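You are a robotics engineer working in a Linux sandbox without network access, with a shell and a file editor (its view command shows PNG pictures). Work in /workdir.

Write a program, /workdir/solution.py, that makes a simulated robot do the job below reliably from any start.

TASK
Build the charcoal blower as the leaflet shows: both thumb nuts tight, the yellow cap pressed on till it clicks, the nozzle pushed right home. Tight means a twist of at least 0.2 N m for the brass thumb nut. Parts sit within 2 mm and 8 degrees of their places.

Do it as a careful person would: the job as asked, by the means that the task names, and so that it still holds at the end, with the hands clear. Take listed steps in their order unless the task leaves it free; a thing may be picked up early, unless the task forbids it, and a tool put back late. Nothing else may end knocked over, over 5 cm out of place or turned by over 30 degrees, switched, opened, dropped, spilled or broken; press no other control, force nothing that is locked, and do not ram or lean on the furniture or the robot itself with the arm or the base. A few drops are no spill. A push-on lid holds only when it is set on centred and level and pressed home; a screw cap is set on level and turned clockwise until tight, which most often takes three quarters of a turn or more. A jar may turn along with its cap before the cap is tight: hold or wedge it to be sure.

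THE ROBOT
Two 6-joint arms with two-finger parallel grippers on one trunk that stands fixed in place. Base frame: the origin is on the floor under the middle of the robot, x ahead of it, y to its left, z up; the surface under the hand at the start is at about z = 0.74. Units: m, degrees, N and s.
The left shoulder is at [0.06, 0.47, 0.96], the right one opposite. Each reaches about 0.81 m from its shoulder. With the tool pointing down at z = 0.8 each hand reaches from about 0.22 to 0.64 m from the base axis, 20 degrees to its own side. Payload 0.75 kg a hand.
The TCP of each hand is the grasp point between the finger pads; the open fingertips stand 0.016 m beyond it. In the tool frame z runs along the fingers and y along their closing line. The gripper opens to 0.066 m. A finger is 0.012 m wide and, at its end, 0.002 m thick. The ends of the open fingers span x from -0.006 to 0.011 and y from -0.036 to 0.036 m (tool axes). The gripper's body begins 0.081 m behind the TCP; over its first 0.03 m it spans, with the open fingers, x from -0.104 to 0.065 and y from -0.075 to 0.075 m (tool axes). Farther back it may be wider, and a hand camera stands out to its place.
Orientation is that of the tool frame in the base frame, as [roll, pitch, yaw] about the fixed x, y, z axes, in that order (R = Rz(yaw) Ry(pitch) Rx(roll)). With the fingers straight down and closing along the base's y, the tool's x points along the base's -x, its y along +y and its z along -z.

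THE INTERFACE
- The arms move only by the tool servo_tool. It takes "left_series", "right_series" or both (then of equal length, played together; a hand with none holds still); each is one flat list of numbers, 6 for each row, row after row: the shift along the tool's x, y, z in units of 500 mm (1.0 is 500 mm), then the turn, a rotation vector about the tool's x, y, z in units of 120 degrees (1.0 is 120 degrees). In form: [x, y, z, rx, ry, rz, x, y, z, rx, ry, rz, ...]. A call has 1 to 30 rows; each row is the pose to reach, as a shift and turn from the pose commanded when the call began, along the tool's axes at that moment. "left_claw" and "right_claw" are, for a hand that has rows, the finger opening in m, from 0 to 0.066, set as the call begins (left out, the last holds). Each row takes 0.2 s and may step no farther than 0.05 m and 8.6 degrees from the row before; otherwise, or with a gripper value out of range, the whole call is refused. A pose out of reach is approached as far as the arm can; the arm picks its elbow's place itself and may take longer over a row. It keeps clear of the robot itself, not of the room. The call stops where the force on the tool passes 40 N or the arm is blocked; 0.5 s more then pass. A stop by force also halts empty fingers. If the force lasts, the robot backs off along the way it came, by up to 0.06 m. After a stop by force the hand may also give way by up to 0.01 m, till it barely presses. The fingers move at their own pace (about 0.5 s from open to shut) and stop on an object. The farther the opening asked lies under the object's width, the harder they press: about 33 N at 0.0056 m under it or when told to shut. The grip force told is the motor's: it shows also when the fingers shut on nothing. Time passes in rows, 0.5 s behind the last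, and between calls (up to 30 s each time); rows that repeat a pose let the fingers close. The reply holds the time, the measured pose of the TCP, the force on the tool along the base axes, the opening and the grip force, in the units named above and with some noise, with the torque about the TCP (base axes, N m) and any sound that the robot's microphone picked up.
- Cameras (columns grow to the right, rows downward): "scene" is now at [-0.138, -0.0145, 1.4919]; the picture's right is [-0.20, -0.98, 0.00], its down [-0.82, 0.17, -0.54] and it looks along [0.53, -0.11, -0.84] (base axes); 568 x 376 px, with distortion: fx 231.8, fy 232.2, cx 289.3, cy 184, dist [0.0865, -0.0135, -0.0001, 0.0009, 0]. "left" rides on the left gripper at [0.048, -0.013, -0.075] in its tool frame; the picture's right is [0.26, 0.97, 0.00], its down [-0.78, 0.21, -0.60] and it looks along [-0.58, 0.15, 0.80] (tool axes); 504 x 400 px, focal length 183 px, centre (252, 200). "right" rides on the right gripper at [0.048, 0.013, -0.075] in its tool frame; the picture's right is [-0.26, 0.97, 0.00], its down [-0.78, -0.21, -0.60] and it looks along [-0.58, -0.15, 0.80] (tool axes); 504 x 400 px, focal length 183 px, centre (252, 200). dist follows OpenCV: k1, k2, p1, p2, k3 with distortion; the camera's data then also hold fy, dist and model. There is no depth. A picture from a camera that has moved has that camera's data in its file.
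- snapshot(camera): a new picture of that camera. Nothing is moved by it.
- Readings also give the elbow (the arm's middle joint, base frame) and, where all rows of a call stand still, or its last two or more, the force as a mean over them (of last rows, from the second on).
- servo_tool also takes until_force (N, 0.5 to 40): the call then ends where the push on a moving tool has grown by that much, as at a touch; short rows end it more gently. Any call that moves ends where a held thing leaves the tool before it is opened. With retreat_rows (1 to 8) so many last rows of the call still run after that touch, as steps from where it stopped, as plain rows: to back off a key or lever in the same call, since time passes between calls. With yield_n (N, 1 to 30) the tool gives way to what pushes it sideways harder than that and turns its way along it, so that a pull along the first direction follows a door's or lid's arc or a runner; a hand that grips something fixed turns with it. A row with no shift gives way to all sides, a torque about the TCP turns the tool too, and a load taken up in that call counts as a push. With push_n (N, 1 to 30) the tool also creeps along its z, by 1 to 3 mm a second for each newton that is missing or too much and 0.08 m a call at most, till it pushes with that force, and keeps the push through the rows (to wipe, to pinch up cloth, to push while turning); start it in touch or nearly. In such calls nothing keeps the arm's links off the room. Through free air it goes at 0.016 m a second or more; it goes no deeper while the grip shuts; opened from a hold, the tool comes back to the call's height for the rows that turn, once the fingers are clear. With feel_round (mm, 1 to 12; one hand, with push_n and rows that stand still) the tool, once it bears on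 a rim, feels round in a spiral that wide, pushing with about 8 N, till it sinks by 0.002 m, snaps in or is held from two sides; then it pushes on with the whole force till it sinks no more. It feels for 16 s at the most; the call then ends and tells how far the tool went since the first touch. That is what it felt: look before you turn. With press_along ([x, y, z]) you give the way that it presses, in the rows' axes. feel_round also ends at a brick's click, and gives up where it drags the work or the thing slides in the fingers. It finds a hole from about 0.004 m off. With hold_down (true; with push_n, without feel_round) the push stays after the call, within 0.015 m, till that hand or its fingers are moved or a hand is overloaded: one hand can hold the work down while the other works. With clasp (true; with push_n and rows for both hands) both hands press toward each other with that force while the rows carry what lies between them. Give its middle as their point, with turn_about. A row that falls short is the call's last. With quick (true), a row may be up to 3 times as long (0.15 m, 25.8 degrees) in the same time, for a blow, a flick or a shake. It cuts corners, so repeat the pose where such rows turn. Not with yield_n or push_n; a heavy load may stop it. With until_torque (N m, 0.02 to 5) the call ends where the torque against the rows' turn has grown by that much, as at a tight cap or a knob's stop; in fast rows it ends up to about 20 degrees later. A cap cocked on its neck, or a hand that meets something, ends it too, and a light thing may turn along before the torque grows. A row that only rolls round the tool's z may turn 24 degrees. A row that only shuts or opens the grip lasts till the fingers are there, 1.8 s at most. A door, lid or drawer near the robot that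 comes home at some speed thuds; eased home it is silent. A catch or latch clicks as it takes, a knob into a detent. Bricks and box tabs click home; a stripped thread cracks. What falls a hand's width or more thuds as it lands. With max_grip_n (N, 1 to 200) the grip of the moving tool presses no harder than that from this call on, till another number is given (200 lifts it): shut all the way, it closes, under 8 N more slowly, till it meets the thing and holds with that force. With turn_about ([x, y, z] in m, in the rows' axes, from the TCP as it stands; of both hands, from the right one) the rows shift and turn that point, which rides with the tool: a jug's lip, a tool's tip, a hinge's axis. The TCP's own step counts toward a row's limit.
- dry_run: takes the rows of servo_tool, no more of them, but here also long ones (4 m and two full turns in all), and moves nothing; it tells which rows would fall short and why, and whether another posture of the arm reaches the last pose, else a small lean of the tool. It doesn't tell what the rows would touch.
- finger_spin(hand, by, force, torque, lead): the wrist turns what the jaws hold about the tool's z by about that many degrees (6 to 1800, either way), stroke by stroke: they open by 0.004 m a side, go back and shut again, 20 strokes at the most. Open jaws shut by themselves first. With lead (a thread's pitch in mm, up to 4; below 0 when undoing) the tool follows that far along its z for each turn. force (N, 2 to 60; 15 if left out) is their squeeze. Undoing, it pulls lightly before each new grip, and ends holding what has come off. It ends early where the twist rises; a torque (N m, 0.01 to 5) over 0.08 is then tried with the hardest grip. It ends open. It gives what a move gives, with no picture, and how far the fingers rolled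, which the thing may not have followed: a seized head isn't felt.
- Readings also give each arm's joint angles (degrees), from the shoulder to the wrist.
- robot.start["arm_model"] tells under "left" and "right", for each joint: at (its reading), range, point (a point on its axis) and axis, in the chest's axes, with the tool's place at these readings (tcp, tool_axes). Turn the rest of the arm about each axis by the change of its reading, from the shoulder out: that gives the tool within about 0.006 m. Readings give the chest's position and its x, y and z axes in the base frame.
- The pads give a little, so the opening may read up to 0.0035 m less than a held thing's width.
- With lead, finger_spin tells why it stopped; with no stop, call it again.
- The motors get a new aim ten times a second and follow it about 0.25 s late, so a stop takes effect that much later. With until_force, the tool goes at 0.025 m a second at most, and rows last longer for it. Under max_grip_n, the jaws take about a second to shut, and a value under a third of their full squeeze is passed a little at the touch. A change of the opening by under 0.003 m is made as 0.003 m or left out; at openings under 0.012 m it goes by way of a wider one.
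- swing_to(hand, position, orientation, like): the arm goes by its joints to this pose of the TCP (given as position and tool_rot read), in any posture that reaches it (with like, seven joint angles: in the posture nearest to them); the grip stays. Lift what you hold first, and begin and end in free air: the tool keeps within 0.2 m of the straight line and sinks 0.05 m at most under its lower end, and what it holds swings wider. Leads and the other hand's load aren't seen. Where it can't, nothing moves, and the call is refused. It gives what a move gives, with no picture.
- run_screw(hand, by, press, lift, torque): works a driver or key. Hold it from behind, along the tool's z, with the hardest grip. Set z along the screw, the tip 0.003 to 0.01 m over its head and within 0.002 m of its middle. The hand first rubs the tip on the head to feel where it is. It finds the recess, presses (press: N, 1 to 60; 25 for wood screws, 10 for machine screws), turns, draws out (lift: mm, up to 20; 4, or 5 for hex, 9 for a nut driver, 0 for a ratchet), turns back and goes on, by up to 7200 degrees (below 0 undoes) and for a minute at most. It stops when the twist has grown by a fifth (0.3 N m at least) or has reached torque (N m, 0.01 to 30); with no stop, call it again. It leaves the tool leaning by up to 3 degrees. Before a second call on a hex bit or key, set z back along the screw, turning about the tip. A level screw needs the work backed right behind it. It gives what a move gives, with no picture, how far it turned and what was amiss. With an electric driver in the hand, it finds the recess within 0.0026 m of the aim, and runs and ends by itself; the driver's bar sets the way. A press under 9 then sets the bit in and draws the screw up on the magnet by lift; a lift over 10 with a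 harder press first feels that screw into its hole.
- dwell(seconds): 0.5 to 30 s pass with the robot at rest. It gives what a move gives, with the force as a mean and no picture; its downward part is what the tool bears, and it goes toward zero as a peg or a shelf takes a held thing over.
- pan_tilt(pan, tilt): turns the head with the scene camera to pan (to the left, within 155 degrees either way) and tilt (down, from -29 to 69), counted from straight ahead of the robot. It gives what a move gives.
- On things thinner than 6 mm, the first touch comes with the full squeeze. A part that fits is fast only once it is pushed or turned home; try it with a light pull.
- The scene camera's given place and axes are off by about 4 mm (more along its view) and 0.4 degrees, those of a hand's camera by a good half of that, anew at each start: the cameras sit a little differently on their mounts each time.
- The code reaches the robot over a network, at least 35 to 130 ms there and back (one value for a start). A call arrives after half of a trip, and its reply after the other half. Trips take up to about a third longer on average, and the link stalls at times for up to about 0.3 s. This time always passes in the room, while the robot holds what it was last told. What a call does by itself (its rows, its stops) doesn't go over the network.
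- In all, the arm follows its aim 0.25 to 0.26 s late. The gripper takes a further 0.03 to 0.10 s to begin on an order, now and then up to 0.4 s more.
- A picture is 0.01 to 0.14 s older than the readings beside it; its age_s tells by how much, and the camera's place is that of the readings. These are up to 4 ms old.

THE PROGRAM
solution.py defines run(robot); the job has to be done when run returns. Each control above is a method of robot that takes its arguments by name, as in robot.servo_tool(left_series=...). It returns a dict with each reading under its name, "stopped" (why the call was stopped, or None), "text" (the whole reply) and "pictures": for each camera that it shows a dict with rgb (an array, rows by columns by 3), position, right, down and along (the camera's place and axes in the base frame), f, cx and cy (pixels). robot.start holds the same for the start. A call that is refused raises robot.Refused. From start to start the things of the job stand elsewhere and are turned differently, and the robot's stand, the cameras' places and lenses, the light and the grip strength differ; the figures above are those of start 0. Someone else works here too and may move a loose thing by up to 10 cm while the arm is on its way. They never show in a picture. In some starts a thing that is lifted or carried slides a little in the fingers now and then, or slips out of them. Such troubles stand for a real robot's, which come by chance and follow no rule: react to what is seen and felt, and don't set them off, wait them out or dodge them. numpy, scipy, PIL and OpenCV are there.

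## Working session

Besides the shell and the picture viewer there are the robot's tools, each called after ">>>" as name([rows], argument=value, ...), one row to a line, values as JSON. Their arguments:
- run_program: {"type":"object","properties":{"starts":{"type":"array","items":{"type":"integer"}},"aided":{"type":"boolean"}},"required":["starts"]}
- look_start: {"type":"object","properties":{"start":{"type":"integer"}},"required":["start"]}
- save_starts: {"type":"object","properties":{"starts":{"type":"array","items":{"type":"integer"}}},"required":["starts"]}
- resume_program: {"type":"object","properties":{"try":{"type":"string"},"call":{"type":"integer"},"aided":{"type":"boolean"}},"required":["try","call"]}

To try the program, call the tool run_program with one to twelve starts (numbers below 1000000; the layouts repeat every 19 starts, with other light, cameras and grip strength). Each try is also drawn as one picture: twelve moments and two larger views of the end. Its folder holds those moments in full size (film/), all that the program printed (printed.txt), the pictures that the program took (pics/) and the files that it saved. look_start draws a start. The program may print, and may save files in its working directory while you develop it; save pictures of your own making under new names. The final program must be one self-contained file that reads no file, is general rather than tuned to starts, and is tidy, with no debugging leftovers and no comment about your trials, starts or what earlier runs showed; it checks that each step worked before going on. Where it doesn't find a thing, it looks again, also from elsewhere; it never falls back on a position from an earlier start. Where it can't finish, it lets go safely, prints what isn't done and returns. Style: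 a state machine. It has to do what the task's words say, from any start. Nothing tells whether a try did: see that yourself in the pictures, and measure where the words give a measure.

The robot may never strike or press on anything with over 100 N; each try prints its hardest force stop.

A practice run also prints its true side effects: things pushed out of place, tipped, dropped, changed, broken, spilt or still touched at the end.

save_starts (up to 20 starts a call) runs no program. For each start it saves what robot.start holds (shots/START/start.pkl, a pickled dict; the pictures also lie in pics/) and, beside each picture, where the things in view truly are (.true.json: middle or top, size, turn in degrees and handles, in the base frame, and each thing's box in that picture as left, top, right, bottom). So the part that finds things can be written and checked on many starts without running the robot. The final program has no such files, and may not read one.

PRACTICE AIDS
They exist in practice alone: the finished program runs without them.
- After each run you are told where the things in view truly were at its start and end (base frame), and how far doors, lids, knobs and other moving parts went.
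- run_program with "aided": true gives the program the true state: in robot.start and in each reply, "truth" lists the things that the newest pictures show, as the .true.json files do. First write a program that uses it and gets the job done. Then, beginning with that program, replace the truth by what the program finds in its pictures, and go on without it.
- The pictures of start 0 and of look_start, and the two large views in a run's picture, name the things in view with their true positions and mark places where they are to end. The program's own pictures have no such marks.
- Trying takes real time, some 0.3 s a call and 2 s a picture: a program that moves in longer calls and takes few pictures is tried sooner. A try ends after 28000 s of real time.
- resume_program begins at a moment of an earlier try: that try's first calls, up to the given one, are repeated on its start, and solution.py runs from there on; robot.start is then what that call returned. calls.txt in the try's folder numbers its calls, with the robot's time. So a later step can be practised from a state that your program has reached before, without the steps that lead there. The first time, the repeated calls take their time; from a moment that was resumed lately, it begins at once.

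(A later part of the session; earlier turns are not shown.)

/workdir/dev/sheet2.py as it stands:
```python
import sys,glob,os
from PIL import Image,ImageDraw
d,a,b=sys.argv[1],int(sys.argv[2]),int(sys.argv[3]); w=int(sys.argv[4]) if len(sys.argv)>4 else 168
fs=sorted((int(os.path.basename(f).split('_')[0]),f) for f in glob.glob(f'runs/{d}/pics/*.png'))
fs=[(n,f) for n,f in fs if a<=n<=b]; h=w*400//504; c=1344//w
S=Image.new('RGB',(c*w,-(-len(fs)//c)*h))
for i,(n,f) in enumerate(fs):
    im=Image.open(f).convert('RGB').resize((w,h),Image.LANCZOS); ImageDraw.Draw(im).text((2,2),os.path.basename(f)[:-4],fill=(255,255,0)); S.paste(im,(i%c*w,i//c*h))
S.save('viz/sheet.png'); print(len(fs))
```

```bash
cd /workdir && for r in 026 027 028 029 030 031; do echo "=== $r"; cut -c1-190 runs/${r}_start13/out.txt | grep -v "^ *look\|^$" | tail -n 22; done 2>&1 | sed 's/array//g; s/  */ /g' | cut -c1-150 | head -120
```

```text
=== 026
[654] -90 (([-39.64, -90.39, 2. , -90. ]), [0], ([300.2 , -11.57, -5. ])) [-39.19 -91. 2.2 ] [-1.2 -2.9 -0.2]
[656] -87 (([-40.84, -85.42, 2. , -89. ]), [0], ([300.2 , -11.57, -5. ])) [-39.63 -86.34 2.34] [-1.2 -1.9 2.5]
[658] -85 (([-40.16, -84.42, 2. , -90. ]), [0], ([300.2 , -11.57, -5. ])) [-39.7 -85.42 2.19] [-1.5 -3.3 0.3]
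[660] -84 (([-40.16, -84.42, 2. , -90. ]), [0], ([300.2 , -11.57, -5. ])) [-39.18 -85.57 2.08] [-1.8 -2.9 0. ]
[662] -90 (([-40.81, -88.49, 2. , -90. ]), [1], ([300.2 , -11.57, -5. ])) [-40.02 -88.55 2.82] [ 2.6 6.3 -8. ]
[664] -100 (([-40.85, -99.53, 3. , -90. ]), [0], ([300.2 , -11.57, -5. ])) [-39.92 -99.97 3.2 ] [ 2.2 4.1 -8.1]
[666] -90 (([-39.73, -89.4 , 2. , -90. ]), [0], ([300.2 , -11.57, -5. ])) [-39.25 -90.22 2.03] [-2. -4.9 3.5]
[668] -85 (([-40.16, -84.42, 2. , -90. ]), [0], ([300.2 , -11.57, -5. ])) [-39.57 -85.55 2. ] [-3. -4.8 3.5]
[670] -82 (([-40.08, -85.41, 2. , -90. ]), [0], ([300.2 , -10.57, -5. ])) [-39.83 -85.23 1.67] [ -4.5 -12.7 11.4]
[672] -80 (([-40.08, -85.41, 1. , -90. ]), [1], ([300.2 , -10.57, -5. ])) [-39.85 -84.36 1.17] [ -7.5 -18.4 16.4]
[674] -90 (([-39.99, -86.41, 2. , -90. ]), [1], ([300.2 , -10.57, -5. ])) [-39.9 -86.23 2.32] [ 3.2 5.9 -8.3]
[676] -100 (([-41.62, -99.54, 3. , -89. ]), [0], ([300.2 , -10.57, -5. ])) [-40.16 -98.93 2.85] [ 2.4 4.7 -8.2]
[678] -90 (([-41.66, -87.5 , 2. , -89. ]), [0], ([300.2 , -10.57, -5. ])) [-40.01 -87.28 1.76] [-1.6 -4.9 3.7]
[680] -85 (([-41.16, -84.5 , 3. , -90. ]), [0], ([300.2 , -10.57, -5. ])) [-40.01 -84.55 2.66] [-1.8 -5.1 0.7]
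[682] -78 (([-41.16, -84.5 , 2. , -90. ]), [0], ([300.2 , -10.57, -5. ])) [-39.87 -84.05 0.93] [ -6. -17. 13.9]
[684] -74 (([-40.27, -86.34, 1. , -89. ]), [1], ([304.09, -4.46, -7. ])) [-40.04 -77.67 0.02] [ -5.9 -14.8 12.6]
[686] -85 (([-40.53, -92.41, 2. , -89. ]), [1], ([304.09, -4.46, -7. ])) [-40.19 -82.94 1.78] [ 1.3 7.3 -6.5]
[688] -95 (([ -41.07, -102.48, 3. , -88. ]), [1], ([304.09, -4.46, -7. ])) [-40.85 -93.42 2.34] [ 3.6 5.4 -7.6]
[690] -105 (([ -35.12, -111.9 , 7. , -89. ]), [1], ([304.09, -4.46, -7. ])) [ -35.34 -102.8 7.09] [ 1.8 3.3 -4.1]
[690] done real 37 sim 994 looks 0
=== 027
[654] look 0 l | case:-4,-1,1,1d plate:-3,-2,1,0d fan:-3,-1,-0,2d red g:-3,-1,1,3d,t1 cream:-4,-1,1,-5d nut:-4,-2,0 cap:-3,-1,0
[657] look 1 l | case:-4,-1,1,1d plate:-3,-2,1,0d cream:-4,-1,1,-5d nut:-4,-2,0
[666] home (([-40.16, -84.42, 2. , -90. ]), [0], ([300.2 , -11.57, -5. ])) [-39.12 -85.37 2.01] [-2.4 -4.3 1.5] [ 2.3 -0.8 7.1]
[667] 5 [ 0.2 3. 15.4] [0.18 0.5 3.76]
[668] 12 [ 2.2 0.8 18.1] [-0.04 0.4 3.74]
[669] 20 [ 4.3 -3.8 23.2] [-0.33 0.1 3.47]
[670] 27 [ 4.3 -4.4 23.9] [-0.57 0.27 3.48]
[671] 33 [ 4.2 -4.4 23.7] [-0.6 0.41 3.38]
[671] == held
[673] 4 (([-40.08, -85.41, 2. , -90. ]), [0], ([300.2 , -10.57, -5. ])) [-39.43 -84.67 2.01] [ 2. -9.2 1.5] [ 4.6 -3.2 26.9]
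[675] 8 (([-40.08, -85.41, 2. , -90. ]), [0], ([300.2 , -10.57, -5. ])) [-39.72 -84.18 2.27] [ 2.5 -12. -4.6] [ 3.8 -2. 28.8]
[677] 12 (([-41.16, -84.5 , 2. , -90. ]), [1], ([299.2 , -9.57, -5. ])) [-40.64 -82.54 3.01] [ 1.6 -16.9 -5.2] [ 3.4 0.5 31.2]
[679] 16 (([-41.44, -84.53, 2. , -90. ]), [1], ([299.65, -9.51, -6. ])) [-42.48 -80.35 3.61] [ 2.7 -19.4 -6.8] [ 2.2 1.7 34.8]
[681] 20 (([-41.44, -84.53, 2. , -90. ]), [1], ([298.65, -8.51, -6. ])) [-42.75 -79.45 3.76] [ 2.2 -21.3 -11.3] [ 2.6 3.7 37.8]
[682] servo_tool stops so far: 1, the hardest at 41 N stopped in row 3 (left hand): the force on the tool passed its limit at 41 N (the readings are f
[683] 24 (([-40.68, -85.41, 2. , -89. ]), [1], ([298.54, -7.41, -8. ])) [-46.24 -76.15 4.91] [-0.1 2.4 -1.8] [-0.5 0.6 0.6]
[685] 28 (([-41.24, -86.05, 7. , -87. ]), [2], ([295.23, 5.71, -14. ])) [-61.97 -57.88 11.01] [ -0.9 -8.4 -13.9] [-0.9 3.6 4.4]
[687] 32 (([-41.13, -87.12, 8. , -86. ]), [2], ([295.67, 7.7 , -15. ])) [-62.94 -55.05 12.7 ] [ -2.2 -11.4 -15.6] [-0.7 5. 8.6]
[689] relaxed (([-41.44, -86.26, 8. , -88. ]), [2], ([295.23, 7.71, -14. ])) [-62.3 -55.03 12.76] [ 0.8 3.2 -9.2] [-1.3 1.6 1.4]
[691] -90 (([-41. , -89.68, 2. , -92. ]), [4], ([300.76, -10.64, -4. ])) [-38.63 -86.02 6.73] [ 1.8 6.1 -9.1] [-1. 1. 1.8]
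[693] -100 (([ -40.1 , -102.65, 3. , -92. ]), [4], ([300.76, -10.64, -4. ])) [-37.29 -98.96 7.42] [ 1.7 4.7 -4.5] [-1.2 1.3 1.3]
[693] done real 68 sim 1007 looks 2
=== 028
[654] home (([-40.08, -85.41, 2. , -90. ]), [0], ([300.2 , -11.57, -5. ])) [-39.02 -85.99 2.17] [-2.2 -3.6 1.4] [-0.6 0.4 0.7]
[656] home (([-40.39, -85.34, 3. , -89. ]), [0], ([300.09, -7.46, -7. ])) [-43.08 -80.65 4.12] [-0.9 -5.4 -7.4] [ 1. 0.3 -0.3]
[660] look 0 r | nozzl:-2,-2,5,1d,t3
[661] left (([-40.5 , -86.45, -1. , -90. ]), [3], ([300.09, -7.46, -7. ])) [-39.86 -99.04 55.84] [ 1.3 3.4 -4.4] [ 0.9 -0.1 0.1]
[661] == released
[663] look 1 r | case:-4,-3,1,1d plate:-3,-3,1,0d fan:-3,-2,-0,1d crank:-4,-3,2,3d,t1 red g:-3,-3,1,4d,t1 cream:-3,-2,1,-6d nut:-3,-3,0 other:-3,-3,0 
[663] [-40.27 -84.73 3.91] (([-40.5 , -86.45, -1. , -90. ]), [3], ([300.09, -7.46, -7. ]))
[665] look 2 r | case:-4,-3,1,1d plate:-3,-3,1,0d fan:-3,-2,-0,1d crank:-4,-2,2,3d,t1 red g:-3,-3,1,4d,t1 cream:-3,-2,1,-6d other:-3,-3,0 cap:-3,-2,0
[665] [-40.24 -84.7 3.98] (([-40.5 , -86.45, -1. , -90. ]), [3], ([300.09, -7.46, -7. ]))
[667] look 3 r | case:-4,-3,1,1d plate:-3,-3,1,0d fan:-3,-2,-0,1d red g:-3,-3,1,4d,t1 cream:-3,-2,1,-6d nut:-3,-3,0 other:-3,-3,0
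[667] [-40.24 -84.72 4.03] (([-40.5 , -86.45, -1. , -90. ]), [3], ([300.09, -7.46, -7. ]))
[669] look 4 r | case:-4,-3,1,1d plate:-3,-3,1,0d fan:-3,-2,-0,1d red g:-3,-3,1,4d,t1 cream:-3,-2,1,-6d other:-3,-3,0
[669] [-40.3 -84.73 4.14] (([-40.5 , -86.45, -1. , -90. ]), [3], ([300.09, -7.46, -7. ]))
[669] done real 17 sim 984 looks 5
=== 029
[663] look 0 r | nozzl:-2,-2,5,1d,t3
[665] look 1 r | nozzl:-2,-2,5,1d,t3
[667] look 2 l | plate:-3,-3,1,0d crank:-4,-2,2,3d,t1 cream:-2,-2,1,-6d nut:-3,-2,0 cap:-3,-2,0
[670] look 3 l | case:-4,-3,1,1d
[675] touch (([-40.5 , -86.45, -1. , -90. ]), [3], ([300.09, -7.46, -7. ])) [ -39. -175.3 18.9] [-41.2 50.7 21.5] [-1.5 -2.6 3.4] [-1.4 6. 2.6]
[675] == both
[678] 4 (([-39.5 , -86.33, -1. , -90. ]), [3], ([300.09, -7.46, -7. ])) [ -38.7 -174.7 19. ] [-41. 50.5 21.6] [ -0.6 -10.9 3.1] [-0.9 10.9 1.9]
[681] 8 (([-39.5 , -86.33, -1. , -90. ]), [3], ([300.09, -7.46, -7. ])) [ -38.9 -174.7 19. ] [-41. 49.8 21.7] [ -2.1 -19.5 4.3] [ 0.3 16.3 -1.9]
[684] 12 (([-40.5 , -86.45, -1. , -90. ]), [3], ([300.09, -7.46, -7. ])) [ -39.4 -174.7 18.9] [-41.2 49.5 22.1] [ -0.5 -26.9 8.2] [ 3.2 21.6 0.7]
[687] 16 (([-40.62, -85.46, -1. , -90. ]), [2], ([300.09, -8.46, -7. ])) [ -39.5 -174.8 18.9] [-41.1 49.3 22.5] [ -2.9 -30.9 7.5] [ 3.9 29.2 1.8]
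[688] servo_tool stops so far: 1, the hardest at 49 N stopped in row 3 (left hand): the force on the tool passed its limit at 49 N (the readings are f
[690] 20 (([-41.56, -85.63, -1. , -91. ]), [3], ([299.65, -7.51, -6. ])) [ -39.1 -175.3 19. ] [-41.1 50.8 21.8] [ 1.1 -5.9 1.8] [-0.4 1.7 0.7]
[693] 24 (([-40.23, -86.41, -1. , -90. ]), [3], ([297.65, -11.51, -6. ])) [ -38.5 -180.5 17.3] [-42.5 42.9 25.4] [ 0.8 -21.2 7.5] [ 6.1 34.4 -3.2]
[694] servo_tool stops so far: 2, the hardest at 49 N stopped in row 3 (left hand): the force on the tool passed its limit at 43 N (the readings are f
[696] 28 (([-40.53, -85.61, -1. , -92. ]), [3], ([297.2 , -12.57, -5. ])) [ -39.3 -181. 17.3] [-43.2 43.8 24.8] [ 1.3 -7.2 2.2] [-0.7 2.6 0.5]
[697] servo_tool stops so far: 3, the hardest at 49 N stopped in row 10 (left hand): the arm was blocked (hand on something outside); the commanded po
[699] 31 (([-39.99, -86.53, -1. , -91. ]), [3], ([293.76, -15.64, -4. ])) [ -37.6 -187.4 16.2] [-48.9 37.8 26.5] [ 0.9 -6.7 1.9] [-1.7 2.5 -0.7]
[700] servo_tool stops so far: 4, the hardest at 49 N stopped in row 10 (left hand): the force on the tool passed its limit at 40 N (the readings are 
[702] 34 (([-42.23, -85.01, -1. , -91. ]), [3], ([288., -21., 0.])) [ -33.9 -196. 14.5] [-57.6 29.6 28.9] [ 1.9 -5.5 0.8] [-1.3 2.6 -1.5]
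[715] relaxed (([-40.24, -85.66, -1. , -93. ]), [3], ([282.7 , -25.35, 3. ])) [ -33.9 -204.1 12.6] [-36.2 41.1 32.6] [-0.2 -2.8 1. ] [ 2.6 -3.4 -2.6]
[717] off (([-40.24, -85.66, -1. , -93. ]), [3], ([282.7 , -25.35, 3. ])) [ -34.6 -219.2 12.6] [-36.4 41.2 32.6] [-0.7 -2.8 1.3] [ 2.4 -3.3 -0.8]
[717] done real 75 sim 1034 looks 4
=== 030
[663] [ 0.59 -0.05 0.83]
[665] [ 0.63 -0.05 0.8 ]
[667] [ 0.63 -0.09 0.8 ]
[667] done real 3 sim 979 looks 0
=== 031
[663] [ 0.66 -0.12 0.81]
[665] [ 0.68 -0.12 0.81]
[667] [ 0.7 -0.13 0.8 ]
[667] done real 3 sim 978 looks 0
```

```bash
cd /workdir && python3 dev/sheet2.py 067_start313 610 790 134 && cp viz/sheet.png viz/sheet_a.png && python3 dev/sheet2.py 067_start316 850 1010 134 && cp viz/sheet.png viz/sheet_b.png
```

```text
39
35
```

View /workdir/viz/sheet_a.png

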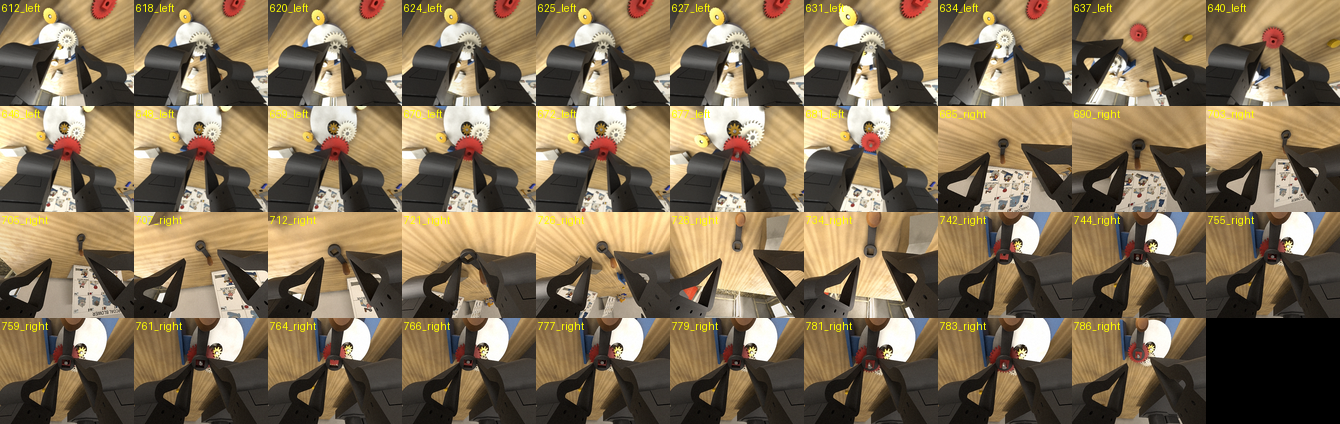

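View /workdir/viz/sheet_b.png

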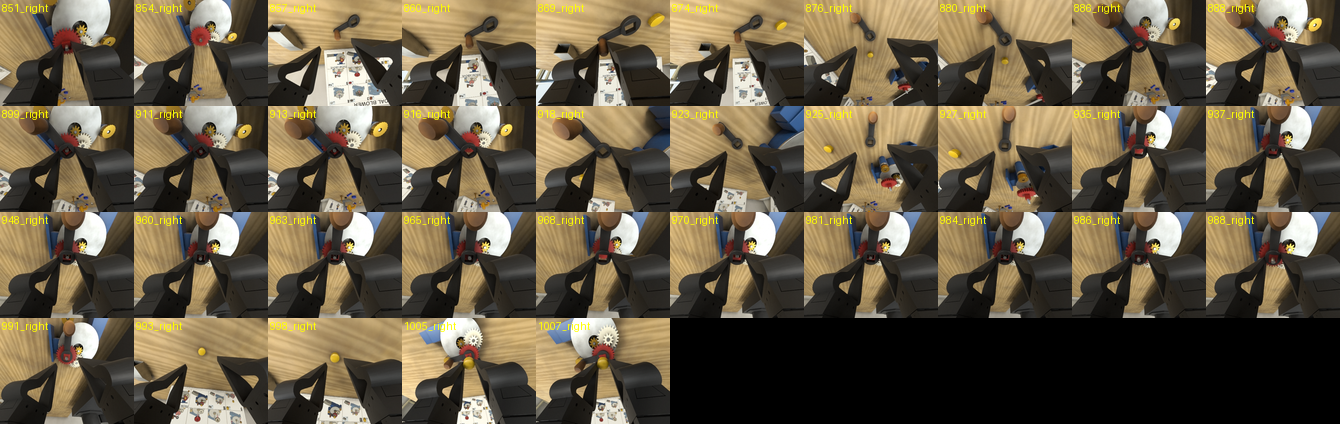

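```bash
cd /workdir && for r in runs/065_start285 runs/066_start297 runs/067_start320; do cmp solution.py $r/solution.py && echo same; done; grep -n "^import\|^from" solution.py; echo "--"; grep -n -i "open(\|pickle\|np\.load\|imread\|truth\|TODO\|debug\|trial\|earlier run" solution.py; echo "--"; grep -n "print(" solution.py; sed -n 1,22p solution.py; echo; grep -l "slipped" runs/06[567]*/printed.txt | wc -l; grep -l "doesn't go on" runs/06[567]*/printed.txt | wc -l; grep -L "The blower is built" runs/06[567]*/printed.txt | wc -l; cat runs/06[567]*/printed.txt | sort | uniq -c | sort -rn
```

```text
same
same
same
8:import contextlib
9:import functools
10:import itertools
11:import math
12:from typing import NamedTuple
14:import cv2
15:import numpy as np
16:from scipy.spatial import ConvexHull
17:from scipy.spatial.transform import Rotation
--
1153:                trials = []
1156:                    trials += self.try_patch(view, part, patch)
1158:                if trials:
1159:                    (sure, _), part, match = max(trials, key=rating)
1173:        laden, trials = self.laden(part), []
1176:            return trials
1185:                trials.append(((match.support > part.bar, match.support * covered * (1 + match.colour)), part, match))
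1186:        return trials
--
978:    def footprint(self, place=None):
1191:        others = [other.footprint() for other in self.parts if other is not part and other.once_seen]
1194:            if min(gap_between(other, part.footprint()) for other in others) < 0.02:
1365:        across = [y for part in self.parts if part.lying for y in part.footprint()[:, 1]] + list(self.span)
1435:        others = [other.footprint() for other in self.parts if other.lying and other is not part]
1455:            footprint = part.footprint(place)
1687:            print(f"Setback in {state}: {trouble}.")
1716:        return [np.vstack([self.case.footprint(place) for place in (places[0], final)]),
1717:                np.vstack([nozzle.footprint(final @ STEPS[-1].place(distance)) for distance in (0, 0.05)])]
1726:                and min(gap_between(outline, part.footprint()) for outline in zone) < 0.015]
1774:        around = (part.footprint()[:, None] + 0.05 * DIRECTIONS.T).reshape(-1, 2)
1775:        gaps = [(gap_between(around, other.footprint()), other) for other in self.parts
1780:        if part is not self.case and gap_between(around, self.case.footprint()) < -0.03:
2079:        print(f"Not done: the {', the '.join(left)}." if left else "The blower is built.")
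"""Builds the charcoal blower.

The hands' cameras find the parts by fitting their edges. One Kalman filter holds the poses of the parts together with
the errors of the arms and cameras, so that a held part is lined up with its pin by what one picture shows of both.
The state machine (Job) mounts the parts in the leaflet's order and checks each step before it goes on.
"""

import contextlib
import functools
import itertools
import math
from typing import NamedTuple

import cv2
import numpy as np
from scipy.spatial import ConvexHull
from scipy.spatial.transform import Rotation

MM = 1e-3
UP = np.array([0.0, 0.0, 1.0])



9
5
0
     36 The blower is built.
      3 Setback in fetch: the nut has slipped in the fingers.
      3 Setback in enter: the nut doesn't go on.
      2 Setback in line_up: the plate has slipped in the fingers.
      2 Setback in line_up: the fan has slipped in the fingers.
      2 Setback in fetch: the plate has slipped in the fingers.
      2 Setback in fetch: the cream gear lies elsewhere.
      2 Setback in draw_case: the left arm can't get there.
      2 Setback in clear_way: the nut lies elsewhere.
      1 Setback in recover: the cap has slipped in the fingers.
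      1 Setback in line_up: the red gear has slipped in the fingers.
      1 Setback in line_up: the crank doesn't show in the fingers.
      1 Setback in fetch: the nut lies elsewhere.
      1 Setback in fetch: the crank has slipped in the fingers.
      1 Setback in fetch: the cap lies elsewhere.
      1 Setback in fetch: the bush lies elsewhere.
      1 Setback in fetch: the bush doesn't show where it was.
      1 Setback in enter: the cream gear doesn't go on.
      1 Setback in enter: the cap doesn't go on.
      1 Setback in clear_way: the cream gear lies elsewhere.
      1 Setback in check: the cream gear isn't in its place.
```

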